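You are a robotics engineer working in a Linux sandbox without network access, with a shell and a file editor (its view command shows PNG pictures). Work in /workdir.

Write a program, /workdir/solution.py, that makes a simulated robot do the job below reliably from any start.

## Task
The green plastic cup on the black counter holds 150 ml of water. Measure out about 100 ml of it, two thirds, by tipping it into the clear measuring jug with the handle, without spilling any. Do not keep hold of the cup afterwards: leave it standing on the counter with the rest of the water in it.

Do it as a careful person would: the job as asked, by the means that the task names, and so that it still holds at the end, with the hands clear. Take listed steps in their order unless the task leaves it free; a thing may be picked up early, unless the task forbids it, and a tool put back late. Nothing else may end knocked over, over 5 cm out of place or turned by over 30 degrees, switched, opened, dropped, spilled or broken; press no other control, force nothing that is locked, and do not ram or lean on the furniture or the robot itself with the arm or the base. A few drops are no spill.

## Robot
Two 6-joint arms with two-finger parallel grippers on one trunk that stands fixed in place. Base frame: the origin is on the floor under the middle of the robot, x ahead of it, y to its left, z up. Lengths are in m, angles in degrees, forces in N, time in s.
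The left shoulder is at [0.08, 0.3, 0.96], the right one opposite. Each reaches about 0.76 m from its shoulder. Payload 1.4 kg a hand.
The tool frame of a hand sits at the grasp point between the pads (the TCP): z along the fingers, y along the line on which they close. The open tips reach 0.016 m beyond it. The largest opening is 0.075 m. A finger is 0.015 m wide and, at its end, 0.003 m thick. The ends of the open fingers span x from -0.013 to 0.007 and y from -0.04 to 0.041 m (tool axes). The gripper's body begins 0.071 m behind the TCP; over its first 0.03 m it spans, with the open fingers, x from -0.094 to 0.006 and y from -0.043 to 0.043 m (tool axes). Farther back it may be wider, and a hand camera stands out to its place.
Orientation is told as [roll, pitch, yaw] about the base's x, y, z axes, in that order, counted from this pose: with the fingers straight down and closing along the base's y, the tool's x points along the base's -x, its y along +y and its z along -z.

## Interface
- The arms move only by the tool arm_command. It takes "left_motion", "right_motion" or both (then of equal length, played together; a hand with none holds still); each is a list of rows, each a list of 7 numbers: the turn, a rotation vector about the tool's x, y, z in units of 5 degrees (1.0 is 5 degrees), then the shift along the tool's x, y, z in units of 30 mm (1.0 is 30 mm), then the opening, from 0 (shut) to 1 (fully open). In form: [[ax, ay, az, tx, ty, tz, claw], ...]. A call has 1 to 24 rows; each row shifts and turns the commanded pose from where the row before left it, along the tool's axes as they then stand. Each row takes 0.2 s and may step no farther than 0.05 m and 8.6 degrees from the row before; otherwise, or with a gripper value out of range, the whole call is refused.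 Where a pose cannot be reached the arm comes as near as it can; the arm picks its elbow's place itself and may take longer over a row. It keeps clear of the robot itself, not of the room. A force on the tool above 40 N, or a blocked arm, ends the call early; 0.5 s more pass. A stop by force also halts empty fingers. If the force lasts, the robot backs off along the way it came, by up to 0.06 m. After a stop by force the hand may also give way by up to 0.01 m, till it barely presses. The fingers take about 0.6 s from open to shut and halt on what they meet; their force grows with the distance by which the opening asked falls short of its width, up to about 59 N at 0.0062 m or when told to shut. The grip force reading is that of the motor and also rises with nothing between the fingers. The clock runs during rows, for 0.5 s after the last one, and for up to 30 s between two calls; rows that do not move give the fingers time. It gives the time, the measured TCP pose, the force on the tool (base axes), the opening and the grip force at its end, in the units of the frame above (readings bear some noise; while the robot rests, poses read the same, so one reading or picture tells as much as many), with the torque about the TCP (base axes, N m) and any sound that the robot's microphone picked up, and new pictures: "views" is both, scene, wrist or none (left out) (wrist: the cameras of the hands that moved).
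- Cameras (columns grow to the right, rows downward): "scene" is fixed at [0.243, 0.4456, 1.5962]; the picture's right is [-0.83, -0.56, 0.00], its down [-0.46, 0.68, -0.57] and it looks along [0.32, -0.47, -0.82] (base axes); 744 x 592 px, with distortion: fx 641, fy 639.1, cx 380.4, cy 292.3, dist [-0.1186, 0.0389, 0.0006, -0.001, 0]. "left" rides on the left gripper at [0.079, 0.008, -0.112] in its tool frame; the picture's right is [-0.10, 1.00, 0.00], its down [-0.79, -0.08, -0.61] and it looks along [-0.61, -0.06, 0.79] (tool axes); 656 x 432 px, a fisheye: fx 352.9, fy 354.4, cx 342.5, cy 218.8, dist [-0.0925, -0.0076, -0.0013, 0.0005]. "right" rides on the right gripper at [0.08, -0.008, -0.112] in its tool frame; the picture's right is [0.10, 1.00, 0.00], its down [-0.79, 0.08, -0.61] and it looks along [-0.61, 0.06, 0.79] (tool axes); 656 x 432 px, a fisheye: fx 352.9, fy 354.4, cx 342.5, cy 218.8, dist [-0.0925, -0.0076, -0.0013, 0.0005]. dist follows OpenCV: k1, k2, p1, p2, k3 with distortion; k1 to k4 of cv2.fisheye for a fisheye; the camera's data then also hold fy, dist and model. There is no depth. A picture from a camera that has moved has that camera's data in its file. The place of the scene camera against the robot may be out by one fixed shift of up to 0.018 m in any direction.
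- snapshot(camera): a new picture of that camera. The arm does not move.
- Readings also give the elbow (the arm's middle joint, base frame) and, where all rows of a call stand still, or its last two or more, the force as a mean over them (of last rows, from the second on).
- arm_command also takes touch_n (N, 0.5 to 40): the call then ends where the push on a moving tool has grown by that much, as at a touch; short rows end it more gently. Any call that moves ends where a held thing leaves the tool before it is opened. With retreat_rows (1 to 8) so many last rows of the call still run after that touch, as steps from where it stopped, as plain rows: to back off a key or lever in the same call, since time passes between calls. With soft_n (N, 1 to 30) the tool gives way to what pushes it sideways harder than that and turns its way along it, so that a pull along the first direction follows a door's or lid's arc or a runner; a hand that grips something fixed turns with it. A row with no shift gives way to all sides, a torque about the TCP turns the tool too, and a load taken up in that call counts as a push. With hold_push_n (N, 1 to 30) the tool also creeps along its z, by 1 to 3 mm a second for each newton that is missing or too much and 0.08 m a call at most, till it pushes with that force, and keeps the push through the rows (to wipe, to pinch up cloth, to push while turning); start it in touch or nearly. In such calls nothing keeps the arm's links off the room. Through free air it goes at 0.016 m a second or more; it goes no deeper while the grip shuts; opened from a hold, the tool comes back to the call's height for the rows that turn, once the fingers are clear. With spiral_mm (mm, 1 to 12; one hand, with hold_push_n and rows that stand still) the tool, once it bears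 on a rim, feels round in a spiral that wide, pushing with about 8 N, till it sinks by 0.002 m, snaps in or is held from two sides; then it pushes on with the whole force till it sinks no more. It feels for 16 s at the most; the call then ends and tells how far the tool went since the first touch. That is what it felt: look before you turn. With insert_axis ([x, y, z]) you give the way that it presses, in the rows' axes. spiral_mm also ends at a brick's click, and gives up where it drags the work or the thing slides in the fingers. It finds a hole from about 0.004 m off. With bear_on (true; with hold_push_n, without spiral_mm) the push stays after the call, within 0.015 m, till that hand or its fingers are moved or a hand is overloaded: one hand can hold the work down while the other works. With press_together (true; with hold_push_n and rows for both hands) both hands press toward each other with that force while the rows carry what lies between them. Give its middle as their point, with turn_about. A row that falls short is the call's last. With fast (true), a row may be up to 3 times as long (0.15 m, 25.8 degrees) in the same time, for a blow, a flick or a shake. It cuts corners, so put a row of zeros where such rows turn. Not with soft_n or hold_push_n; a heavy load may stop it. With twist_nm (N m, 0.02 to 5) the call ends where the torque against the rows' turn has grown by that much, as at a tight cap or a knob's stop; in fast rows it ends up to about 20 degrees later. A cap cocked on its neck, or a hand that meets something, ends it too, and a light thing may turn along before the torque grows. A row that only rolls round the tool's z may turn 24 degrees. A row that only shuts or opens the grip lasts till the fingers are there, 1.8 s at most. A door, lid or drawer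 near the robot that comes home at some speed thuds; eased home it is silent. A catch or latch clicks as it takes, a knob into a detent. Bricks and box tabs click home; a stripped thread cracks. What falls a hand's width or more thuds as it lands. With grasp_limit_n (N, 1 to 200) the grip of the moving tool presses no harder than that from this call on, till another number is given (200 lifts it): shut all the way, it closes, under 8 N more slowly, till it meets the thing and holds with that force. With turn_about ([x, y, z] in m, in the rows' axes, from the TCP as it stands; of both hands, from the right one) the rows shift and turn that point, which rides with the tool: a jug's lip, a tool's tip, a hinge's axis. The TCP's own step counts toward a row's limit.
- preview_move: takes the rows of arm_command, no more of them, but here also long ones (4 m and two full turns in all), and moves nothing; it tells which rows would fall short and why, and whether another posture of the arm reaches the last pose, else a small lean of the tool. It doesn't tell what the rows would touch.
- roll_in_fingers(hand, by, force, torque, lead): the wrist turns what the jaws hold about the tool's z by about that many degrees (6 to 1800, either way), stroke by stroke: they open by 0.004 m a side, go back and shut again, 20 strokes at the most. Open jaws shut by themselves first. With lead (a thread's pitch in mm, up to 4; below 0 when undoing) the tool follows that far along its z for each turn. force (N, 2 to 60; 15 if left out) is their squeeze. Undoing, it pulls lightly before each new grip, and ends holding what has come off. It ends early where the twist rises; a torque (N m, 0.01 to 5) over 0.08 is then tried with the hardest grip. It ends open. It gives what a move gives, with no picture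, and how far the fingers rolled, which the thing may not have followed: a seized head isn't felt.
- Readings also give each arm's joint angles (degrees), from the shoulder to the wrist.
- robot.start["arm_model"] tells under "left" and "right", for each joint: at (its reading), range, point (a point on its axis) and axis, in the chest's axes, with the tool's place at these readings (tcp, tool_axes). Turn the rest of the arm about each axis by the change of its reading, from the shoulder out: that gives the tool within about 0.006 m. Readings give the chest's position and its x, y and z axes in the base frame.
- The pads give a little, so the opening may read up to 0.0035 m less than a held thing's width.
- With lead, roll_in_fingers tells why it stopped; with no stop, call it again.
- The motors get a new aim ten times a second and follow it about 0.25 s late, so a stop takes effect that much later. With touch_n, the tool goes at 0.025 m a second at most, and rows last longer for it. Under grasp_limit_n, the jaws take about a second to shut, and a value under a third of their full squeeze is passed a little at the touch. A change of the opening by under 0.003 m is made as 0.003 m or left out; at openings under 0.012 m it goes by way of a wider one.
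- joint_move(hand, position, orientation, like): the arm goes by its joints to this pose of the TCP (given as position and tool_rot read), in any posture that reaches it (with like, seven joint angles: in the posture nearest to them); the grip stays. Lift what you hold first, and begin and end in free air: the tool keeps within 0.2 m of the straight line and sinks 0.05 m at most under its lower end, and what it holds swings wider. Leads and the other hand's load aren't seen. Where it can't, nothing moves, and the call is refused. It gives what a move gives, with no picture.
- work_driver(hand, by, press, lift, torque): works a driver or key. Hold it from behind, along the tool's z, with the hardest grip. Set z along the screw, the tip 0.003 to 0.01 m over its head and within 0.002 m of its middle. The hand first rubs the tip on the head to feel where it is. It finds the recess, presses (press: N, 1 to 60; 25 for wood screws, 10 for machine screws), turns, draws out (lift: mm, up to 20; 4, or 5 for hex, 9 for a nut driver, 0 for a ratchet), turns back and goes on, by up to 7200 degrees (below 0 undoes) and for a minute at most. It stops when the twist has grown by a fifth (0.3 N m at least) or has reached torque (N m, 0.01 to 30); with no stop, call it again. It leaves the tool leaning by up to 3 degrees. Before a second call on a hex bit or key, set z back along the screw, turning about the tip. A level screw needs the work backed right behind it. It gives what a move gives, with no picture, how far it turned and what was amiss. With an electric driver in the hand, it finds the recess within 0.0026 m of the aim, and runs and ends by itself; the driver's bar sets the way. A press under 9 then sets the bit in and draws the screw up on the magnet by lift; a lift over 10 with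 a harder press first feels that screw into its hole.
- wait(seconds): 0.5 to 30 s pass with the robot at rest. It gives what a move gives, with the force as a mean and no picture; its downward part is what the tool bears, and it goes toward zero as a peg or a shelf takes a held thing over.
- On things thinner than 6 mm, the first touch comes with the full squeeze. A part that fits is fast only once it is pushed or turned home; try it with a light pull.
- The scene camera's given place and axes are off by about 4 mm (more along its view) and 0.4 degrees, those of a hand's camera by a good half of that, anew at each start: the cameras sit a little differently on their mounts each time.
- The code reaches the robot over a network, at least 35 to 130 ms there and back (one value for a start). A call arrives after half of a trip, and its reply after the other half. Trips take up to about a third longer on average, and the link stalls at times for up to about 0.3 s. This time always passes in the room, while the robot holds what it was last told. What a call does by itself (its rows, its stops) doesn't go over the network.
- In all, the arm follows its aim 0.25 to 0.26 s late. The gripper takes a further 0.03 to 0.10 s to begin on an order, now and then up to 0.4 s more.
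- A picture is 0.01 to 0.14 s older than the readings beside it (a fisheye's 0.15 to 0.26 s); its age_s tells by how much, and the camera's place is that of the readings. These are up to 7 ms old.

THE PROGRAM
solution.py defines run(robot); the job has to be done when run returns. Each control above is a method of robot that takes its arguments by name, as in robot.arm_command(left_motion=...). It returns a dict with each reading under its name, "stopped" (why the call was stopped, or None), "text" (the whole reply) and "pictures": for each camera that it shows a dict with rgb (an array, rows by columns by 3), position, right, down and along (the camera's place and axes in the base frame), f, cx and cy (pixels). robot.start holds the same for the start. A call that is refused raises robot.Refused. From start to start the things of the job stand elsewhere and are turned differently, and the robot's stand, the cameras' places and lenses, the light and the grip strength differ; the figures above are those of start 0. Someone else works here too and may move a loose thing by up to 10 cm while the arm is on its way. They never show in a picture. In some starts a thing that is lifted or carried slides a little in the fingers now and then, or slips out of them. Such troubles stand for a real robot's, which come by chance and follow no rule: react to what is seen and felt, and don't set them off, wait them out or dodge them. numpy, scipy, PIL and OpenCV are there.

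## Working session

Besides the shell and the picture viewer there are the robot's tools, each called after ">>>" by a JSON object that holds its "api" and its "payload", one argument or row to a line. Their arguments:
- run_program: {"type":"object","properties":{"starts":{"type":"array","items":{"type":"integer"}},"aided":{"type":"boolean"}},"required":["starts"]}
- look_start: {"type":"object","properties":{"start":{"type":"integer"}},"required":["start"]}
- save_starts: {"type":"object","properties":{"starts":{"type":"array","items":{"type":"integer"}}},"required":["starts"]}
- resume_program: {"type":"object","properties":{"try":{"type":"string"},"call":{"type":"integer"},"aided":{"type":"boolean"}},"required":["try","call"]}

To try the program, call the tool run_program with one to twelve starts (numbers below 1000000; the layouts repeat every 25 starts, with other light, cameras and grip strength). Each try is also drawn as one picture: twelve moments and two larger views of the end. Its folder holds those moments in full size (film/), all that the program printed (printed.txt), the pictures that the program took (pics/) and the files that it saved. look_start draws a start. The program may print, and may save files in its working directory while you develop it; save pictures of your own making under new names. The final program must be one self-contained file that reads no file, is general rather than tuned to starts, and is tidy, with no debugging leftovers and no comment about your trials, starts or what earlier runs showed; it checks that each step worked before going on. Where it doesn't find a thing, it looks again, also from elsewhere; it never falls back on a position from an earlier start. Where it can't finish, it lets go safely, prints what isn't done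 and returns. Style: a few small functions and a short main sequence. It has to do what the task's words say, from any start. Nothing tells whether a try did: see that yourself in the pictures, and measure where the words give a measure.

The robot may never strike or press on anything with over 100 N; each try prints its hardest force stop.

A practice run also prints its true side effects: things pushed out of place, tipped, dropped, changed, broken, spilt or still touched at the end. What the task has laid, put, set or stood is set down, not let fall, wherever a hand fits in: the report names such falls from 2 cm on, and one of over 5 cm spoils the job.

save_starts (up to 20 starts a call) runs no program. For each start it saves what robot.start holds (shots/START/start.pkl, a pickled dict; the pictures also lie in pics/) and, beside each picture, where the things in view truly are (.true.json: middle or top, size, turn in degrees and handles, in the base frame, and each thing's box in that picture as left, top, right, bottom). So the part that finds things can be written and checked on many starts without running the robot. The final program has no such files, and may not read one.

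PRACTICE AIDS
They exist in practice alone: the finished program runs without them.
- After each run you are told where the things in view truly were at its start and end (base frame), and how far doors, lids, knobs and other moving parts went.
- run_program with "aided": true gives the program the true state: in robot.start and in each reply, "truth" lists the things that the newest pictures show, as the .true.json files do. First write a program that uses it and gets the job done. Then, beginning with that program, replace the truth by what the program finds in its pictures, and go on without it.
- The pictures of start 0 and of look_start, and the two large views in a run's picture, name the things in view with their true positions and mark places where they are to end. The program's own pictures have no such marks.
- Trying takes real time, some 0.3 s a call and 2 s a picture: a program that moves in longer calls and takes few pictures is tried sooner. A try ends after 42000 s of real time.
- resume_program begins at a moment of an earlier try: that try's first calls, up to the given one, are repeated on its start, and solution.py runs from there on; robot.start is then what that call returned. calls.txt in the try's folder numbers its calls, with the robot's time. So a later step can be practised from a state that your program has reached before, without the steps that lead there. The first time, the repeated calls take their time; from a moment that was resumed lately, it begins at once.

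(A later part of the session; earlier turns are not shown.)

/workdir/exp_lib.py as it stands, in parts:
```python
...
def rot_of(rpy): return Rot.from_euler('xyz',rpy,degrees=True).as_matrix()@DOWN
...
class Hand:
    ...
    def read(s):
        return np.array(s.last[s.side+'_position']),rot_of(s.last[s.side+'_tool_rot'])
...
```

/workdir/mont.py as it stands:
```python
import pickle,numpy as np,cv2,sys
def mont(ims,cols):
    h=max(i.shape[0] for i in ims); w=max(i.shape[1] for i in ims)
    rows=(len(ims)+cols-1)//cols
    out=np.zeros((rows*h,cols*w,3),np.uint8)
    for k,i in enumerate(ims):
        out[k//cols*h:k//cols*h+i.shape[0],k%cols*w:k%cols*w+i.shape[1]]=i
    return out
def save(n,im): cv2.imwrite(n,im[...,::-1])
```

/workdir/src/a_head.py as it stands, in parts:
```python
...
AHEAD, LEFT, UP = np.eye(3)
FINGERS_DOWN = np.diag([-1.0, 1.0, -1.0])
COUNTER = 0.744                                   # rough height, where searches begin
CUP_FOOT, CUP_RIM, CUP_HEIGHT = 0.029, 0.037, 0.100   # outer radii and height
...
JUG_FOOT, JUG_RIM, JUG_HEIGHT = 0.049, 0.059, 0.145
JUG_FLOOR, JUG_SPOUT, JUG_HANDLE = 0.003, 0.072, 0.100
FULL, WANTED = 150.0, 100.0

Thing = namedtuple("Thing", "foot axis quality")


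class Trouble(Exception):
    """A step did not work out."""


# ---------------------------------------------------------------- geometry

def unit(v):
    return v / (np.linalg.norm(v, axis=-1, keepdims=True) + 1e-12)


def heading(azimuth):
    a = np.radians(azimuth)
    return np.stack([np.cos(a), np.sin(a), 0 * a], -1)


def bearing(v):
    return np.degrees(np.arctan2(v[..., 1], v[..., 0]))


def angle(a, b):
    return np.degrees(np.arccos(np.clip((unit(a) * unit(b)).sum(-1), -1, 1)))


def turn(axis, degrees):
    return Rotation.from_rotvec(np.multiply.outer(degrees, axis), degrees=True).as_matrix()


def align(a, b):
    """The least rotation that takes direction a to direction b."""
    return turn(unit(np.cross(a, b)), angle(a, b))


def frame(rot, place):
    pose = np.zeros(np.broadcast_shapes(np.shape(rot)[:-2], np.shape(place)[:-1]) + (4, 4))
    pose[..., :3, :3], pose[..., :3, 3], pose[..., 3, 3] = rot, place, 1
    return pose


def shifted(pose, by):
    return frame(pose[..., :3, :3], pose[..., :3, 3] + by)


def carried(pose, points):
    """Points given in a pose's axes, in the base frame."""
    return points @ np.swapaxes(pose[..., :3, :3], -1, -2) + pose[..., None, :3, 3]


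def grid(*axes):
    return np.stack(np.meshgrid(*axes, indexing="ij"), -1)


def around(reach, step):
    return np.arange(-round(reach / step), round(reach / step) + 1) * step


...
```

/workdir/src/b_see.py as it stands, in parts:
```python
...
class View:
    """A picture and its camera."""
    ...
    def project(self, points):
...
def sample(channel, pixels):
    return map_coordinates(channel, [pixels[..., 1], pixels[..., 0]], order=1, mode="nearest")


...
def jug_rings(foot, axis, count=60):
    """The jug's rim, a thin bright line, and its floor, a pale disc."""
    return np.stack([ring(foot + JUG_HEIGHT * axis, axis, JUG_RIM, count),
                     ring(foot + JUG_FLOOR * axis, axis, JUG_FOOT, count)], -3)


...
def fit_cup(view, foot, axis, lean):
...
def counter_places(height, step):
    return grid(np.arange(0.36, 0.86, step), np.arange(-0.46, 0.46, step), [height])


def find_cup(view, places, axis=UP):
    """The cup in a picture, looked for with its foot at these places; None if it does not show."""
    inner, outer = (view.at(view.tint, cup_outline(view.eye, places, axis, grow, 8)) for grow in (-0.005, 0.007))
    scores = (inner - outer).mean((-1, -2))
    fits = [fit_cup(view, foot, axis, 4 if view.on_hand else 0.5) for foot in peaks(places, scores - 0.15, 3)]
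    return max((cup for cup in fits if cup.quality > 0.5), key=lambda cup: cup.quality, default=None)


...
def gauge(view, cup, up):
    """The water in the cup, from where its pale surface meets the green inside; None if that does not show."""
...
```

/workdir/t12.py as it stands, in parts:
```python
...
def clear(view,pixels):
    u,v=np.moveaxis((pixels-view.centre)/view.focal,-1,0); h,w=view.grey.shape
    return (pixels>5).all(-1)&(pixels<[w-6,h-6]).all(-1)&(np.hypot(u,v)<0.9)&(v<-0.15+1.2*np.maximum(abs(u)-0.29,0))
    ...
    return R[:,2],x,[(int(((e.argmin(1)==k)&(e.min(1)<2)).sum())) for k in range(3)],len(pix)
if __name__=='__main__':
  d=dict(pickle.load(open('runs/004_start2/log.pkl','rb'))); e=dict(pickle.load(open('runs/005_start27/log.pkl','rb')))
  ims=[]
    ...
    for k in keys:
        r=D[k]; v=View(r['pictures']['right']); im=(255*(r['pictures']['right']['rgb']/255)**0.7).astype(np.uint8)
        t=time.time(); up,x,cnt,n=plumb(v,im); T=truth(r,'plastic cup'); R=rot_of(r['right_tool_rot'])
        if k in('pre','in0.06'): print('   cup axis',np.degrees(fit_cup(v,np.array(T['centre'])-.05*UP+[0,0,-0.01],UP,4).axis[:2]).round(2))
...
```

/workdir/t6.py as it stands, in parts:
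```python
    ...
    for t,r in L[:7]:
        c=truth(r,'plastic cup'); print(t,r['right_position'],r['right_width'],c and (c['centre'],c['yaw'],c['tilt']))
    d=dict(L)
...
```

View /workdir/v/a.png

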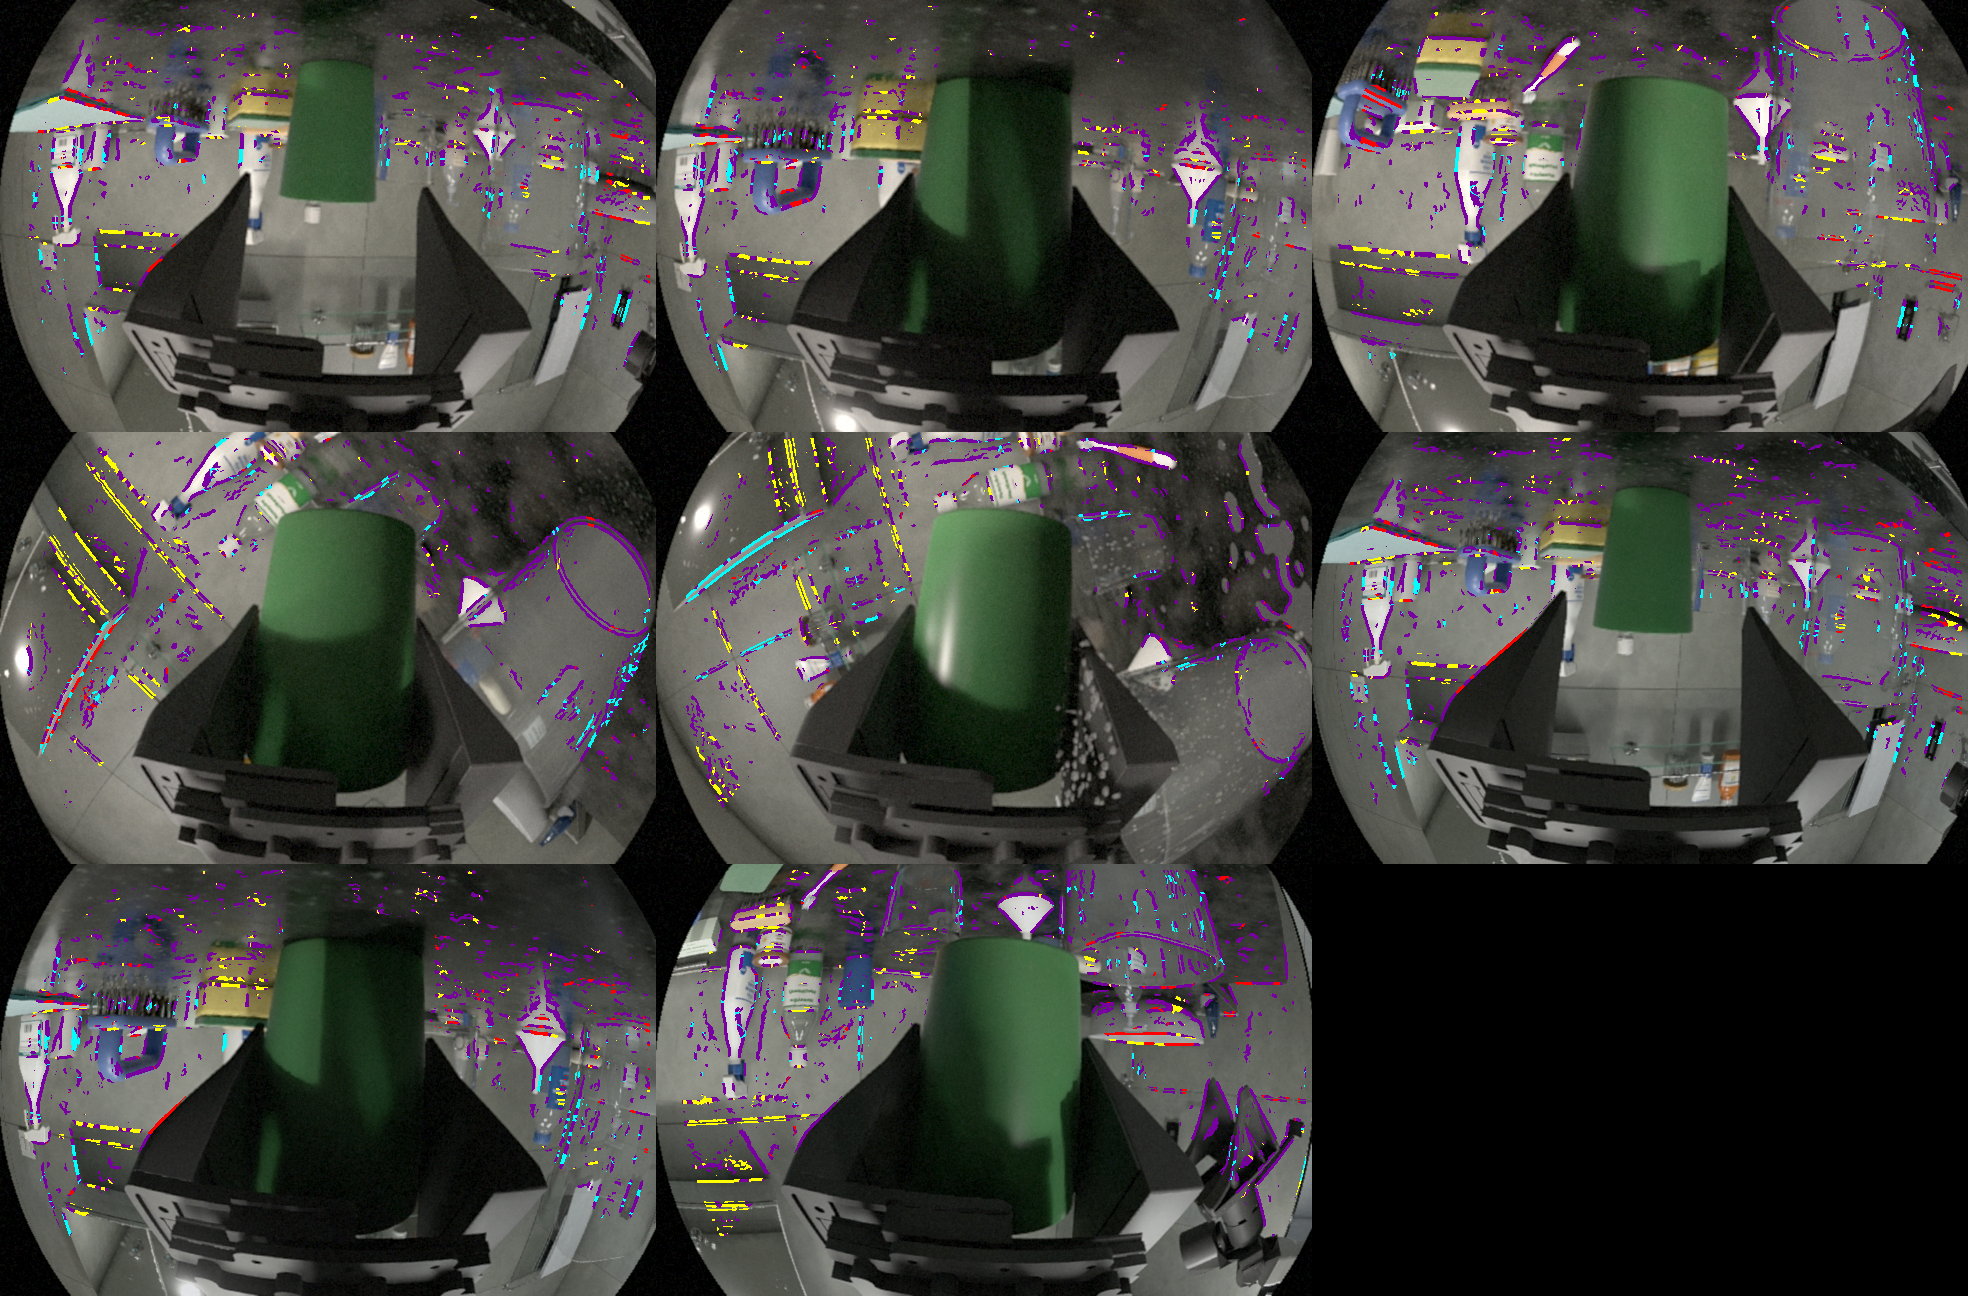

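```bash
cd /workdir && cat > t13.py <<'E'
exec(open('t12.py').read().split("if __name__")[0])
import cv2
from scipy.ndimage import distance_transform_edt as edt
def facing(yaw,pitch): return turn(UP,yaw)@turn(LEFT,pitch-90)@FINGERS_DOWN
e=dict(pickle.load(open('runs/005_start27/log.pkl','rb'))); r=e['p0']; v=View(r['pictures']['right'])
tool=frame(rot_of(r['right_tool_rot']),r['right_position']); cam=np.linalg.inv(tool)@frame(v.axes.T,v.eye)
pix=grid(np.arange(432.),np.arange(656.))[...,::-1]
free=clear(v,pix)&~((abs(pix[...,0]-342)<88)&(pix[...,1]>68))
marg=edt(free)-edt(~free)
def hold(tilt,beta,lip):
    T=turn(LEFT,tilt); cup=frame(T,lip-T@[CUP_RIM,0,CUP_HEIGHT]); return cup@frame(facing(-beta,30),[0,0,0.048]),cup
rings=jug_rings(np.array([0,0,-JUG_HEIGHT]),UP,40)
def vis(tilt,beta,lip):
    t,c=hold(tilt,beta,np.array(lip)); C=t@cam; v.eye,v.axes=C[:3,3],C[:3,:3].T
    p=v.project(rings); m=sample(marg,p)-np.maximum(0,-p[...,1])-np.maximum(0,p[...,0]-655)
    return m,p,c
ims=[]
for tilt in (0,15,30,40,45):
    best=[]
    for back in np.arange(0,0.25,0.01):
      for side in np.arange(-0.08,0.16,0.01):
        for low in (0.015,0.04,0.07):
            h=low+CUP_HEIGHT*np.cos(np.radians(tilt))-0.008*np.sin(np.radians(tilt))
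            m,p,c=vis(tilt,60,[-back,side,h]); best.append((round(m.min()),round(back,2),round(side,2),low,(m>0).mean(1).round(2).tolist()))
    best.sort(reverse=True); print(tilt,best[:2],[b for b in best if b[2]==0][:2])
for tilt,back,low in ((45,0,0.015),(45,0.03,0.015),(40,0.06,0.015),(40,0.1,0.015),(30,0.1,0.015),(30,0.14,0.015)):
    h=low+CUP_HEIGHT*np.cos(np.radians(tilt))-0.008*np.sin(np.radians(tilt))
    m,p,c=vis(tilt,60,[-back,0,h]); im=np.dstack([free*120]*3).astype(np.uint8)
    for q in p.reshape(-1,2): cv2.circle(im,tuple(int(x) for x in q),2,(255,255,0),-1)
    cv2.putText(im,f'{tilt} {back} {(m>0).mean(1)}',(10,400),0,1,(255,0,0),2); ims.append(im)
save('v/a.png',mont(ims,3))
E
python3 t13.py
```

```text
0 [(18, np.float64(0.24), np.float64(0.11), 0.015, [1.0, 1.0]), (17, np.float64(0.24), np.float64(0.1), 0.015, [1.0, 1.0])] [(2, np.float64(0.24), np.float64(-0.0), 0.015, [1.0, 1.0]), (1, np.float64(0.23), np.float64(-0.0), 0.015, [1.0, 1.0])]
15 [(40, np.float64(0.24), np.float64(0.06), 0.07, [1.0, 1.0]), (39, np.float64(0.24), np.float64(0.07), 0.07, [1.0, 1.0])] [(22, np.float64(0.24), np.float64(-0.0), 0.015, [1.0, 1.0]), (22, np.float64(0.23), np.float64(-0.0), 0.015, [1.0, 1.0])]
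30 [(26, np.float64(0.2), np.float64(-0.0), 0.07, [1.0, 1.0]), (26, np.float64(0.19), np.float64(-0.0), 0.07, [1.0, 1.0])] [(26, np.float64(0.2), np.float64(-0.0), 0.07, [1.0, 1.0]), (26, np.float64(0.19), np.float64(-0.0), 0.07, [1.0, 1.0])]
40 [(18, np.float64(0.07), np.float64(-0.01), 0.07, [1.0, 1.0]), (18, np.float64(0.04), np.float64(-0.0), 0.07, [1.0, 1.0])] [(18, np.float64(0.04), np.float64(-0.0), 0.07, [1.0, 1.0]), (17, np.float64(0.03), np.float64(-0.0), 0.07, [1.0, 1.0])]
45 [(16, np.float64(0.02), np.float64(-0.01), 0.07, [1.0, 1.0]), (14, np.float64(0.05), np.float64(-0.02), 0.07, [1.0, 1.0])] [(14, np.float64(0.0), np.float64(-0.0), 0.07, [1.0, 1.0]), (13, np.float64(0.01), np.float64(-0.0), 0.07, [1.0, 1.0])]
```

View /workdir/v/a.png

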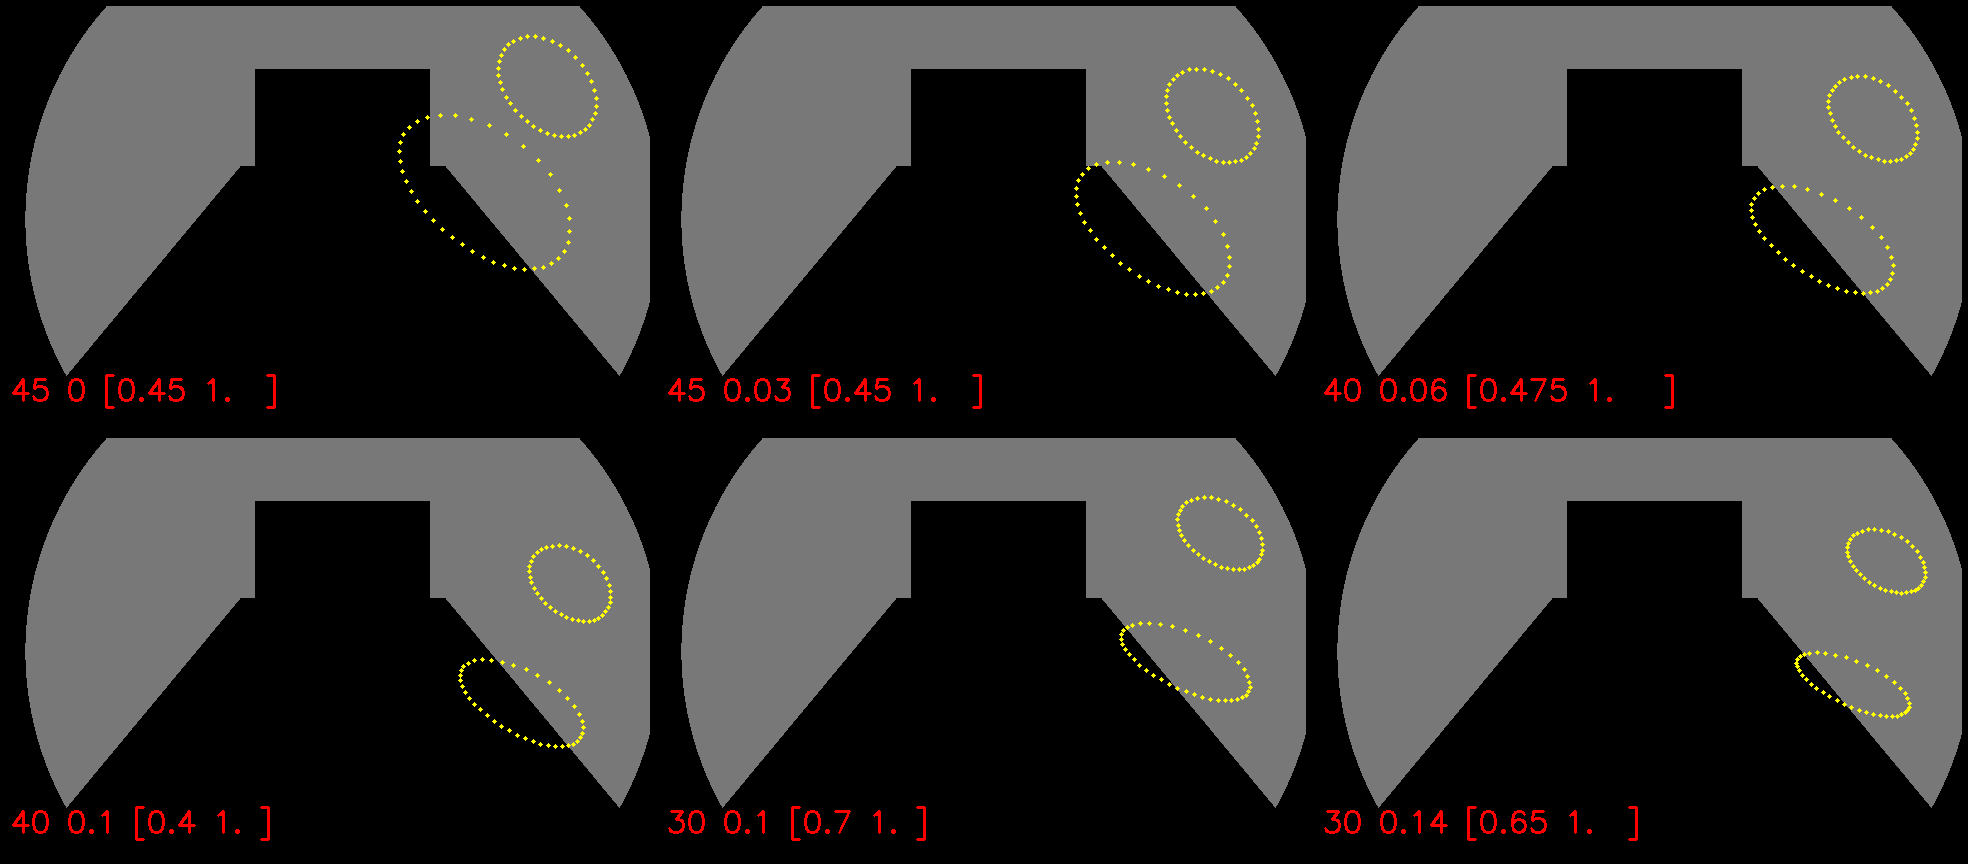

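```bash
cd /workdir && cat > src/c_move.py <<'E'
# ---------------------------------------------------------------- moving

class Arm:
    """One arm: what it can reach, where it is, and where it was last sent."""

    def __init__(self, robot, side):
        self.robot, self.side, self.reply = robot, side, robot.start
        self.inward = 1 if side == "right" else -1
        model = robot.start["arm_model"][side]
        self.base = np.add(robot.start["chest position"], [*model["point"][0][:2], model["point"][1][2]])
        self.limits = np.array(model["range"])[3:]
        self.aim, self.claw = self.pose, 1.0

    @property
    def pose(self):
        rot = Rotation.from_euler("xyz", self.reply[self.side + "_tool_rot"], degrees=True).as_matrix()
        return frame(rot @ FINGERS_DOWN, self.reply[self.side + "_position"])

    @property
    def width(self):
        return self.reply[self.side + "_width"]

    def slack(self, poses):
        """What the arm has to spare at these poses, in degrees of its joints or mm of reach."""
        x, y, z = np.moveaxis(poses[..., :3, :3], -1, 0)
        wrist = poses[..., :3, 3] + poses[..., :3, :3] @ WRIST - self.base
        out = heading(bearing(wrist))
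        side = np.cross(UP, out)
        link = unit(z - dot(z, side)[..., None] * side)
        span = wrist - WRIST_LINK * link - SHOULDER * out
        reach = np.linalg.norm(span, axis=-1)
        bend = np.arccos(np.clip((reach ** 2 - UPPER_ARM ** 2 - FOREARM ** 2) / (2 * UPPER_ARM * FOREARM), -1, 1))
        lift = np.arctan2(dot(span, out), span[..., 2]) - np.arcsin(np.clip(FOREARM * np.sin(bend) / reach, 0, 1))
        across = np.cross(side, link)
        joints = np.degrees(np.stack([
            bend + CROOK,
            np.arctan2(dot(link, out), link[..., 2]) % (2 * np.pi) - lift - bend - CROOK,
            np.pi / 2 - self.inward * np.arcsin(dot(z, side)),
            -self.inward * np.arctan2(dot(across, y), dot(across, x))], -1))
        spare = np.minimum(joints - self.limits[:, 0], self.limits[:, 1] - joints).min(-1) - 8
        return np.minimum(spare, 1000 * (UPPER_ARM + FOREARM - reach))

    def follow(self, poses, **options):
        """Takes the hand through poses, 0.2 s apart, aiming beyond them by as much as it now sags."""
        now = self.pose
        aims = frame(self.aim[:3, :3] @ now[:3, :3].T @ poses[:, :3, :3],
                     poses[:, :3, 3] + self.aim[:3, 3] - now[:3, 3])
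        steps = np.linalg.inv([self.aim, *aims[:-1]]) @ aims
        turns = Rotation.from_matrix(steps[:, :3, :3]).as_rotvec(degrees=True)
        rows = np.c_[turns / 5, steps[:, :3, 3] / 0.03, np.full(len(aims), self.claw)]
        for part in np.array_split(rows, -(-len(rows) // 24)):
            self.reply = self.robot.arm_command(**{self.side + "_motion": part.tolist()}, **options)
            if self.reply["stopped"]:
                self.aim = self.pose
                raise Trouble(f"the {self.side} arm was stopped: {self.reply['stopped']}")
        self.aim = aims[-1]

    def glide(self, *goals, speed=0.2):
        """Moves straight from goal to goal, easing in and out."""
        starts = [self.pose, *goals]
        self.follow(np.concatenate([between(start, goal, speed) for start, goal in zip(starts, goals)]))

    def set_claw(self, claw):
        self.claw = claw
        self.follow(np.array([self.pose] * 4), grasp_limit_n=GRIP_FORCE)

    def look(self):
        return View(self.robot.snapshot(camera=self.side)["pictures"][self.side])


def between(start, goal, speed):
    """Poses 0.2 s apart from start to goal; speed is the highest, with 5 mm counting like a degree."""
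    shift = goal[:3, 3] - start[:3, 3]
    spin = Rotation.from_matrix(goal[:3, :3] @ start[:3, :3].T).as_rotvec(degrees=True)
    count = int(max(np.linalg.norm(shift), 0.006 * np.linalg.norm(spin)) / (0.2 * speed)) + 3
    pace = np.minimum(np.minimum(np.arange(count) + 1, count - np.arange(count)), 3)
    done = np.cumsum(pace) / pace.sum()
    return frame(turn(spin, done) @ start[:3, :3], start[:3, 3] + done[:, None] * shift)


# ---------------------------------------------------------------- planning

def facing(azimuth, pitch):
    """The hand's axes with its fingers pointing toward an azimuth, pitch degrees below level."""
    return turn(UP, azimuth) @ turn(LEFT, np.subtract(pitch, 90)) @ FINGERS_DOWN


def grip_pose(foot, azimuth, short=0.0):
    """The hand at the standing cup, or so far short of it and a little higher."""
    short = np.asarray(short)[..., None]
    return frame(facing(azimuth, GRIP_PITCH), foot + (GRIP_HEIGHT + short / 4) * UP - short * heading(azimuth))


def clearance(poses, jug):
    """The gap between the hand and the jug, whichever way its handle points."""
    balls = carried(poses, HAND[:, :3]) - jug.foot
    beside, above = np.linalg.norm(balls[..., :2], axis=-1) - JUG_HANDLE, balls[..., 2] - JUG_HEIGHT
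    return (np.maximum(beside, above) - HAND[:, 3]).min(-1)


def plan_grip(arm, foot, jug):
    """The best azimuth to take or leave the cup by, and its merit: below 0 if it will not do."""
    swing = around(48, 4)
    azimuths = bearing(foot - arm.base) + swing
    poses = grip_pose(foot, azimuths[:, None], [0, 0.04, 0.08, STANDOFF])
    slack = np.minimum(arm.slack(poses), arm.slack(shifted(poses, LIFT * UP))).min(1) - 10
    room = 1000 * clearance(poses, jug).min(1) + 15
    merit = np.minimum(np.minimum(slack, room), 50 - abs(swing) / 2)
    return azimuths[merit.argmax()], merit.max()


def pour_pose(grip, jug, toward, tilt, gap=POUR_GAP):
    """The hand with the cup's lip over the jug, tilted toward an azimuth, its foot a gap above the rim."""
    rot = turn(UP, toward) @ turn(LEFT, tilt)
    lip, heel = rot @ [CUP_RIM, 0, CUP_HEIGHT], rot @ [CUP_FOOT, 0, 0]
    foot = (LIP_PAST * heading(toward) - lip) * [1, 1, 0] + (JUG_HEIGHT + gap - heel[..., 2:]) * UP
    return frame(align(UP, jug.axis), jug.foot) @ frame(rot, foot) @ grip


def plain_grip(arm):
    """The hand in the cup's axes, where x points to the lip. The fingers come in from one side."""
    return grip_pose(np.zeros(3), -arm.inward * GRIP_ASIDE)


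def plan_pour(arm, jug):
    """The best azimuth to pour toward, and its merit: below 0 if it will not do."""
    swing = np.arange(30.0, 121, 2)
    azimuths = bearing(jug.foot - arm.base) + arm.inward * swing
    poses = pour_pose(plain_grip(arm), jug, azimuths[:, None], np.array([READY_TILT, READY_TILT, 60, 78]),
                      np.array([[SIGHT_GAP], [POUR_GAP], [POUR_GAP], [POUR_GAP]]))
    merit = np.minimum(arm.slack(poses).min(1) - 10, 30 - abs(swing - 70) / 2)
    return azimuths[merit.argmax()], merit.max()


E
python3 - <<'E'
import re
s=open('/workdir/src/a_head.py').read()
s=s.replace('''FULL, WANTED = 150.0, 100.0
''','''FULL, WANTED = 150.0, 100.0

SHOULDER, UPPER_ARM, FOREARM, WRIST_LINK = 0.02, 0.264, 0.2523, 0.074
CROOK = np.radians(13.75)                         # the elbow's reading with the arm stretched
WRIST = np.array([-0.044, 0, -0.1663])            # in the tool's axes, as are the next two
CAMERA = np.array([0.08, 0, -0.112])
HAND = np.array([[x, side * y, z, radius] for side in (-1, 1) for x, y, z, radius in (
    (0, 0.038, 0.005, 0.012), (-0.03, 0.04, -0.04, 0.022), (-0.015, 0.055, -0.08, 0.022),
    (-0.075, 0.055, -0.08, 0.022), (0.08, 0.008, -0.112, 0.022), (-0.044, 0, -0.15, 0.05))])

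GRIP_PITCH, GRIP_HEIGHT, GRIP_FORCE = 30, 0.048, 20
GRIP_ASIDE = 60                                   # between the fingers' heading and the way the cup tips
STANDOFF, LIFT = 0.12, 0.18
READY_TILT = 42                                   # no water runs out yet
SIGHT_GAP, POUR_GAP, LIP_PAST = 0.07, 0.015, 0.005
''')
s=s.replace('''def heading(azimuth):''','''def dot(a, b):
    return (a * b).sum(-1)


def heading(azimuth):''').replace("(unit(a) * unit(b)).sum(-1)","dot(unit(a), unit(b))")
s=s.replace('''    return Rotation.from_rotvec(np.multiply.outer(degrees, axis), degrees=True).as_matrix()''','''    spin = np.multiply.outer(degrees, axis)
    return Rotation.from_rotvec(spin.reshape(-1, 3), degrees=True).as_matrix().reshape(spin.shape + (3,))''')
open('/workdir/src/a_head.py','w').write(s)
E
cat > lay.py <<'E'
import pickle,json
def layout(i):
    T={}
    for c in ('scene','left','right'):
        for t in json.load(open(f'/workdir/shots/{i}/pics/000_{c}.true.json'))['things']: T.setdefault(t['name'],t)
    c=np.array(T['plastic cup']['centre'])-0.05*UP; j=T['measuring jug']; jf=np.array(j['centre'])-0.0135*heading(j['yaw']); jf[2]=0.744
    return c,jf,j['yaw']
class R:
    def __init__(s,i): s.start=pickle.load(open(f'/workdir/shots/{i}/start.pkl','rb'))
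E
cat > t14.py <<'E'
exec(''.join(open(f).read() for f in ('src/a_head.py','src/b_see.py','src/c_move.py','lay.py')))
for i in range(25):
    c,j,_=layout(i); jug=Thing(j,UP,1); r=R(i); o=f'{i:2d}'
    for side in ('right','left'):
        a=Arm(r,side); g,gm=plan_grip(a,c,jug); p,pm=plan_pour(a,jug)
        o+=f' | {side} grip {g-bearing(c-a.base):4.0f} {gm:4.0f} pour {a.inward*(p-bearing(j-a.base)):4.0f} {pm:4.0f} r {np.hypot(*(j-a.base)[:2]):.3f} {"OK" if min(gm,pm)>0 else "  "}'
    print(o)
E
python3 t14.py
```

```text
 0 | right grip   32   26 pour   82 -121 r 0.764    | left grip    4   37 pour   82    2 r 0.630 OK
 1 | right grip    0   32 pour   82  -65 r 0.704    | left grip    0  -64 pour   76   27 r 0.524   
 2 | right grip   28   30 pour   78   26 r 0.602 OK | left grip    0  -75 pour   82    6 r 0.625   
 3 | right grip  -36   20 pour   82 -114 r 0.758    | left grip    0   30 pour   76   27 r 0.562 OK
 4 | right grip  -28   32 pour   82  -37 r 0.673    | left grip    0 -116 pour   76   27 r 0.562   
 5 | right grip   28   32 pour   74   27 r 0.597 OK | left grip    0  -99 pour   76   27 r 0.536   
 6 | right grip   24   34 pour   82  -11 r 0.644    | left grip    0  -80 pour   82  -10 r 0.643   
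 7 | right grip  -28   29 pour   82  -23 r 0.657    | left grip    0  -61 pour   82   21 r 0.608   
 8 | right grip  -28   27 pour   82  -45 r 0.682    | left grip    0    3 pour   76   27 r 0.531 OK
 9 | right grip  -28   26 pour   82  -21 r 0.655    | left grip    0   10 pour   76   27 r 0.485 OK
10 | right grip   36   20 pour   82  -19 r 0.653    | left grip   16   40 pour   76   27 r 0.487 OK
11 | right grip  -28   28 pour   82   17 r 0.612 OK | left grip    0  -69 pour   76   27 r 0.557   
12 | right grip   32   25 pour   82 -187 r 0.835    | left grip    0   15 pour   82    9 r 0.621 OK
13 | right grip  -28   28 pour   82  -66 r 0.705    | left grip    0    2 pour   76   27 r 0.540 OK
14 | right grip  -36   19 pour   82  -78 r 0.719    | left grip    0   30 pour   76   27 r 0.568 OK
15 | right grip   28   27 pour   82  -13 r 0.647    | left grip    0  -19 pour   82   12 r 0.618   
16 | right grip  -32   21 pour   82   19 r 0.610 OK | left grip    0  -13 pour   76   26 r 0.442   
17 | right grip  -36   20 pour   82  -80 r 0.720    | left grip  -24   37 pour   76   27 r 0.600 OK
18 | right grip   36   25 pour   82    5 r 0.626 OK | left grip    0  -65 pour   82  -11 r 0.644   
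19 | right grip  -32   26 pour   82  -43 r 0.680    | left grip    0   15 pour   76   27 r 0.458 OK
20 | right grip  -24   37 pour   82  -48 r 0.685    | left grip    8   17 pour   76   27 r 0.529 OK
21 | right grip  -28   29 pour   82  -80 r 0.720    | left grip    0   15 pour   82   -1 r 0.633   
22 | right grip    8   37 pour   82  -87 r 0.727    | left grip    0  -21 pour   76   27 r 0.497   
23 | right grip  -24   35 pour   82 -167 r 0.814    | left grip   24   37 pour   74   27 r 0.582 OK
24 | right grip   32   25 pour   76   27 r 0.519 OK | left grip   16  -24 pour   76   27 r 0.506   
```

>>> {"api": "save_starts", "payload": {
  "starts": [1000,2001,30002,54328,777779,999980,123456,4321]
}}

```text
shots/1000: start.pkl, pics/000_scene.true.json, pics/000_right.true.json, pics/000_left.true.json
shots/2001: start.pkl, pics/000_scene.true.json, pics/000_right.true.json, pics/000_left.true.json
shots/30002: start.pkl, pics/000_scene.true.json, pics/000_right.true.json, pics/000_left.true.json
shots/54328: start.pkl, pics/000_scene.true.json, pics/000_right.true.json, pics/000_left.true.json
shots/777779: start.pkl, pics/000_scene.true.json, pics/000_right.true.json, pics/000_left.true.json
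shots/999980: start.pkl, pics/000_scene.true.json, pics/000_right.true.json, pics/000_left.true.json
shots/123456: start.pkl, pics/000_scene.true.json, pics/000_right.true.json, pics/000_left.true.json
shots/4321: start.pkl, pics/000_scene.true.json, pics/000_right.true.json, pics/000_left.true.json
```

```bash
cd /workdir && cat > t15.py <<'E'
exec(''.join(open(f).read() for f in ('src/a_head.py','src/b_see.py','src/c_move.py','lay.py')))
a=Arm(R(0),'right')
def rmax(f):
    for r in np.arange(0.8,0.4,-0.005):
        s=f(a.base*[1,1,0]+[r,0,0.744])
        if s.max()>10: return round(r,3),int(s.argmax())
for GRIP_PITCH,GRIP_HEIGHT in ((30,0.048),(25,0.055),(20,0.064)):
    print('pitch',GRIP_PITCH,'grip',rmax(lambda p:a.slack(grip_pose(p,np.zeros(1)))),'lift',rmax(lambda p:a.slack(grip_pose(p+0.17*UP,np.zeros(1)))))
    for GRIP_ASIDE in (50,60,70,80):
        o=[]
        for tilt,gap in ((42,.07),(42,.015),(60,.015),(75,.015)):
            o.append(rmax(lambda p:a.slack(pour_pose(plain_grip(a),Thing(p,UP,1),np.arange(0.,130),tilt+np.zeros(130),gap))))
        print('  ',GRIP_ASIDE,[(float(r),k) for r,k in o])
for i in (1000, 2001, 30002, 54328, 777779, 999980, 123456, 4321):
    s=R(i).start; v=View(s['pictures']['scene']); c,j,_=layout(i); cup=find_cup(v,counter_places(COUNTER,0.01)); free=cup and fit_cup(v,cup.foot,UP,5)
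    print(i,c,j.round(3),free and gauge(v,free,UP))
E
python3 t15.py
```

```text
pitch 30 grip (np.float64(0.71), 0) lift (np.float64(0.685), 0)
   50 [(0.605, 74), (0.63, 73), (0.635, 97), (0.66, 115)]
   60 [(0.63, 82), (0.655, 81), (0.665, 100), (0.69, 114)]
   70 [(0.65, 89), (0.675, 89), (0.69, 104), (0.71, 114)]
   80 [(0.67, 96), (0.69, 96), (0.71, 107), (0.725, 115)]
pitch 25 grip (np.float64(0.725), 0) lift (np.float64(0.7), 0)
   50 [(0.62, 70), (0.645, 70), (0.645, 92), (0.665, 110)]
   60 [(0.645, 78), (0.67, 78), (0.675, 96), (0.695, 110)]
   70 [(0.665, 86), (0.685, 86), (0.7, 100), (0.715, 111)]
   80 [(0.685, 93), (0.705, 93), (0.72, 104), (0.73, 112)]
pitch 20 grip (np.float64(0.735), 0) lift (np.float64(0.715), 0)
   50 [(0.635, 68), (0.66, 67), (0.65, 88), (0.67, 106)]
   60 [(0.655, 76), (0.68, 76), (0.685, 93), (0.7, 107)]
   70 [(0.68, 84), (0.7, 84), (0.71, 97), (0.725, 108)]
   80 [(0.7, 91), (0.715, 91), (0.725, 102), (0.74, 109)]
1000 [ 0.558 -0.107  0.744] [0.673 0.156 0.744] 149.09223813070912
2001 [ 0.683 -0.119  0.744] [0.571 0.184 0.744] 153.7720925430506
30002 [ 0.61  -0.227  0.744] [ 0.595 -0.023  0.744] 150.26953196983072
54328 [ 0.516 -0.165  0.744] [0.616 0.215 0.744] 153.0752928459592
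777779 [ 0.625 -0.272  0.744] [0.59  0.114 0.744] 154.22667646214424
999980 [ 0.624 -0.249  0.744] [0.538 0.057 0.744] 151.59942450440715
123456 [ 0.639 -0.203  0.744] [0.629 0.002 0.744] 149.14329885371035
4321 [ 0.58  -0.117  0.744] [0.66  0.098 0.744] None
```

```bash
cd /workdir && python3 - <<'E'
s=open('src/c_move.py').read()
i=s.index('def plan_grip')
s=s[:i]+'''def plan_grip(arm, foot, jug):
    """The best azimuth to take or leave the cup by, and its merit: below 0 if it will not do."""
    swing = around(48, 4)
    azimuths = bearing(foot - arm.base) + swing
    poses = grip_pose(foot, azimuths[:, None], [0, 0.04, 0.08, STANDOFF])
    slack = np.minimum(arm.slack(poses).min(1), arm.slack(shifted(poses[:, -1], LIFT * UP))) - 8
    room = 1000 * clearance(poses, jug).min(1) + 15
    merit = np.minimum(np.minimum(slack, room), 50) - abs(swing) / 2
    return azimuths[merit.argmax()], merit.max()


def survey_pose(arm, swing, pitch):
    """The hand drawn back and up, its camera on the counter."""
    return frame(facing(arm.inward * swing, pitch), arm.base + 0.3 * heading(arm.inward * swing) + 0.14 * UP)


def peek_pose(arm, foot, pitch=38):
    """The hand on its side, so that its camera looks steeply into the cup."""
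    rot = facing(bearing(foot - arm.base), pitch) @ turn(UP, -90 * arm.inward)
    gaze = unit(np.array([-0.3, 0.47 * arm.inward, 1]))
    return frame(rot, foot + 0.025 * UP - rot @ (CAMERA + 0.3 * gaze))


def plain_grip(arm, aside):
    """The hand in the cup's axes, where x points to the lip. The fingers come in from one side."""
    return grip_pose(np.zeros(3), -arm.inward * aside)


def pour_pose(grip, jug, toward, tilt, place):
    """The hand with the cup tilted toward an azimuth. The place tells how far the cup's lip
    lies past the jug's middle and to its left, and how far the cup's heel is above the rim."""
    rot = turn(LEFT, tilt)
    lip, heel = rot @ [CUP_RIM, 0, CUP_HEIGHT], rot @ [CUP_FOOT, 0, 0]
    foot = place + JUG_HEIGHT * UP - lip * AHEAD - heel * UP
    return frame(align(UP, jug.axis) @ turn(UP, toward), jug.foot) @ frame(rot, foot) @ grip


def plan_pour(arm, jug):
    """The best azimuth to pour toward, the fingers' angle to it, and the merit: below 0 if it will not do.
    The smaller that angle, the farther the lower finger is from the stream, but the shorter the reach."""
    swing, aside = grid(np.arange(60.0, 111, 2), np.arange(60.0, 81, 4)).reshape(-1, 2).T
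    toward = bearing(jug.foot - arm.base) + arm.inward * swing
    places = np.array([SIGHT_PLACE, POUR_PLACE, POUR_PLACE, POUR_PLACE]) * [1, arm.inward, 1]
    poses = pour_pose(plain_grip(arm, aside[:, None]), jug, toward[:, None], [READY_TILT, READY_TILT, 60, 76], places)
    slack = arm.slack(poses).min(1) - 8
    merit = np.where(slack > 0, 2 * (81 - aside) + np.minimum(slack, 25) / 5 - abs(swing - 80) / 20, slack)
    return toward[merit.argmax()], aside[merit.argmax()], merit.max()


'''
open('src/c_move.py','w').write(s)
s=open('src/a_head.py').read()
s=s.replace('''GRIP_ASIDE = 60                                   # between the fingers' heading and the way the cup tips
''','').replace('''SIGHT_GAP, POUR_GAP, LIP_PAST = 0.07, 0.015, 0.005''','''SIGHT_PLACE, POUR_PLACE = (-0.03, -0.015, 0.065), (0.005, -0.005, 0.015)''')
open('src/a_head.py','w').write(s)
E
cat > t14.py <<'E'
exec(''.join(open(f).read() for f in ('src/a_head.py','src/b_see.py','src/c_move.py','lay.py')))
for i in range(25):
    c,j,_=layout(i); jug=Thing(j,UP,1); r=R(i); o=f'{i:2d}'
    for side in ('right','left'):
        a=Arm(r,side); g,gm=plan_grip(a,c,jug); p,b,pm=plan_pour(a,jug)
        o+=f' | {side} grip {g-bearing(c-a.base):4.0f} {gm:4.0f} peek {a.slack(peek_pose(a,c)):4.0f} pour {a.inward*(p-bearing(j-a.base)):4.0f} b{b:.0f} {pm:4.0f} r {np.hypot(*(j-a.base)[:2]):.3f} {"OK" if min(gm,pm)>0 else "  "}'
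    print(o)
print(a.slack(survey_pose(a,12,62)), peek_pose(a,c), c)
E
python3 t14.py
```

```text
 0 | right grip  -28   13 peek   24 pour   82 b80  -95 r 0.764    | left grip    0   38 peek   23 pour   72 b60   42 r 0.630 OK
 1 | right grip    0   39 peek   23 pour   82 b80  -38 r 0.704    | left grip    0  -36 peek   -6 pour   80 b60   47 r 0.524   
 2 | right grip   28   18 peek   24 pour   74 b60   47 r 0.602 OK | left grip    0  -47 peek  -16 pour   72 b60   43 r 0.625   
 3 | right grip  -36    4 peek   25 pour   82 b80  -89 r 0.758    | left grip    0   39 peek   23 pour   80 b60   47 r 0.562 OK
 4 | right grip    0   21 peek   24 pour   82 b80   -9 r 0.673    | left grip    0  -90 peek  -57 pour   80 b60   47 r 0.562   
 5 | right grip    0   21 peek   24 pour   80 b60   47 r 0.597 OK | left grip    0  -73 peek  -40 pour   80 b60   47 r 0.536   
 6 | right grip    0   26 peek   24 pour   78 b68   26 r 0.644 OK | left grip    0  -53 peek  -21 pour   78 b68   26 r 0.643   
 7 | right grip  -28   17 peek   24 pour   80 b76   10 r 0.657 OK | left grip    0  -33 peek   -2 pour   72 b60   46 r 0.608   
 8 | right grip  -28   15 peek   24 pour   82 b80  -18 r 0.682    | left grip    0   34 peek   23 pour   80 b60   47 r 0.531 OK
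 9 | right grip  -28   14 peek   24 pour   80 b76   11 r 0.655 OK | left grip    0   41 peek   23 pour   80 b60   47 r 0.485 OK
10 | right grip   36    4 peek   25 pour   80 b76   11 r 0.653 OK | left grip    0   37 peek   23 pour   80 b60   47 r 0.487 OK
11 | right grip  -28   16 peek   24 pour   72 b60   45 r 0.612 OK | left grip    0  -42 peek  -11 pour   80 b60   47 r 0.557   
12 | right grip   32   11 peek   25 pour   82 b80 -162 r 0.835    | left grip    0   42 peek   23 pour   72 b60   43 r 0.621 OK
13 | right grip  -28   16 peek   24 pour   82 b80  -39 r 0.705    | left grip    0   34 peek   23 pour   80 b60   47 r 0.540 OK
14 | right grip  -36    3 peek   26 pour   82 b80  -52 r 0.719    | left grip    0   39 peek   23 pour   80 b60   47 r 0.568 OK
15 | right grip   28   15 peek   24 pour   80 b72   19 r 0.647 OK | left grip    4    9 peek   23 pour   72 b60   44 r 0.618 OK
16 | right grip  -32    7 peek   25 pour   72 b60   45 r 0.610 OK | left grip    0   18 peek   23 pour   80 b60   47 r 0.442 OK
17 | right grip  -32    6 peek   25 pour   82 b80  -53 r 0.720    | left grip    0   29 peek   24 pour   78 b60   47 r 0.600 OK
18 | right grip   24    9 peek   24 pour   72 b60   43 r 0.626 OK | left grip    0  -41 peek   -6 pour   78 b68   26 r 0.644   
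19 | right grip  -32   12 peek   25 pour   82 b80  -16 r 0.680    | left grip    0   42 peek   23 pour   80 b60   47 r 0.458 OK
20 | right grip    0   30 peek   24 pour   82 b80  -20 r 0.685    | left grip   20   30 peek   23 pour   80 b60   47 r 0.529 OK
21 | right grip  -28   17 peek   24 pour   82 b80  -53 r 0.720    | left grip    0   41 peek   23 pour   74 b64   35 r 0.633 OK
22 | right grip    0   38 peek   23 pour   82 b80  -60 r 0.727    | left grip    0    9 peek   23 pour   80 b60   47 r 0.497 OK
23 | right grip    0   26 peek   24 pour   82 b80 -142 r 0.814    | left grip    0   30 peek   24 pour   80 b60   47 r 0.582 OK
24 | right grip   32   11 peek   25 pour   80 b60   47 r 0.519 OK | left grip   24  -16 peek   23 pour   80 b60   47 r 0.506   
5.982536307996966 [[ 6.97273804e-01  4.41309152e-01  5.64849957e-01  5.31635985e-01]
 [ 7.16804884e-01 -4.29284619e-01 -5.49459256e-01 -1.60434802e-01]
 [-1.74973536e-16  7.88010754e-01 -6.15661475e-01  9.58405794e-01]
 [ 0.00000000e+00  0.00000000e+00  0.00000000e+00  1.00000000e+00]] [ 0.563 -0.189  0.744]
```

```bash
cd /workdir && cat > t16.py <<'E'
src=open('t13.py').read(); exec(src[:src.index('ims=[]')])
exec(''.join(open(f).read() for f in ('src/c_move.py','lay.py')))
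a=Arm(R(0),'right')
def rmax(f):
    for r in np.arange(0.8,0.4,-0.005):
        s=f(a.base*[1,1,0]+[r,0,0.744])
        if s.max()>8: return float(round(r,3)),int(s.argmax())
for beta in (60,72):
  for tilt,back,side,low in [(42,b,s,l) for l in (0.015,0.035,0.05,0.065) for b in (0,0.04) for s in (-0.01,0.01)]+[(35,0.1,0,0.04),(30,.12,0,.04),(30,.12,0.02,.05)]:
    h=low+CUP_HEIGHT*np.cos(np.radians(tilt))-0.008*np.sin(np.radians(tilt))
    m,p,c=vis(tilt,beta,[-back,side,h])
    print(beta,tilt,back,side,low,m.min(1).round(),(m>0).mean(1),rmax(lambda p:a.slack(pour_pose(plain_grip(a,beta),Thing(p,UP,1),np.arange(0.,130),tilt+np.zeros(130),np.array([-back,side,low])))))
E
python3 t16.py
```

```text
60 42 0 -0.01 0.015 [-31.  18.] [0.525 1.   ] (0.645, 79)
60 42 0 0.01 0.015 [-43.  20.] [0.425 1.   ] (0.665, 80)
60 42 0.04 -0.01 0.015 [-38.  30.] [0.5 1. ] (0.66, 64)
60 42 0.04 0.01 0.015 [-49.  46.] [0.4 1. ] (0.68, 67)
60 42 0 -0.01 0.035 [-7. 11.] [0.775 1.   ] (0.64, 79)
60 42 0 0.01 0.035 [-26.  13.] [0.575 1.   ] (0.66, 80)
60 42 0.04 -0.01 0.035 [-16.  24.] [0.7 1. ] (0.65, 64)
60 42 0.04 0.01 0.035 [-28.  39.] [0.625 1.   ] (0.67, 67)
60 42 0 -0.01 0.05 [8. 6.] [1. 1.] (0.63, 79)
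60 42 0 0.01 0.05 [-14.   8.] [0.725 1.   ] (0.65, 80)
60 42 0.04 -0.01 0.05 [-1. 20.] [0.975 1.   ] (0.645, 64)
60 42 0.04 0.01 0.05 [-13.  35.] [0.75 1.  ] (0.665, 67)
60 42 0 -0.01 0.065 [19.  2.] [1. 1.] (0.625, 79)
60 42 0 0.01 0.065 [-3.  3.] [0.9 1. ] (0.645, 80)
60 42 0.04 -0.01 0.065 [15. 17.] [1. 1.] (0.64, 64)
60 42 0.04 0.01 0.065 [ 3. 30.] [1. 1.] (0.655, 67)
60 35 0.1 0 0.04 [-5. 31.] [0.825 1.   ] (0.7, 46)
60 30 0.12 0 0.04 [ 9. 27.] [1. 1.] (0.725, 40)
60 30 0.12 0.02 0.05 [ 6. 37.] [1. 1.] (0.735, 44)
72 42 0 -0.01 0.015 [ -9. -10.] [0.775 0.75 ] (0.67, 88)
72 42 0 0.01 0.015 [-21.   7.] [0.55 1.  ] (0.69, 88)
72 42 0.04 -0.01 0.015 [-15.  -4.] [0.675 0.85 ] (0.675, 72)
72 42 0.04 0.01 0.015 [-25.  12.] [0.55 1.  ] (0.695, 74)
72 42 0 -0.01 0.035 [ 17. -15.] [1.  0.7] (0.66, 88)
72 42 0 0.01 0.035 [ 4. -1.] [1.   0.95] (0.68, 88)
72 42 0.04 -0.01 0.035 [  9. -10.] [1.   0.75] (0.67, 72)
72 42 0.04 0.01 0.035 [-2.  5.] [0.875 1.   ] (0.69, 74)
72 42 0 -0.01 0.05 [ 20. -19.] [1.  0.6] (0.655, 88)
72 42 0 0.01 0.05 [18. -5.] [1.  0.8] (0.675, 88)
72 42 0.04 -0.01 0.05 [ 13. -13.] [1.    0.675] (0.665, 73)
72 42 0.04 0.01 0.05 [14.  1.] [1. 1.] (0.68, 75)
72 42 0 -0.01 0.065 [ 15. -22.] [1.   0.55] (0.65, 88)
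72 42 0 0.01 0.065 [30. -9.] [1.    0.675] (0.67, 88)
72 42 0.04 -0.01 0.065 [  7. -17.] [1.    0.625] (0.655, 73)
72 42 0.04 0.01 0.065 [29. -4.] [1.   0.85] (0.675, 75)
72 35 0.1 0 0.04 [16. -6.] [1.  0.8] (0.71, 53)
72 30 0.12 0 0.04 [  9. -10.] [1.   0.75] (0.725, 47)
72 30 0.12 0.02 0.05 [24.  1.] [1. 1.] (0.735, 50)
```

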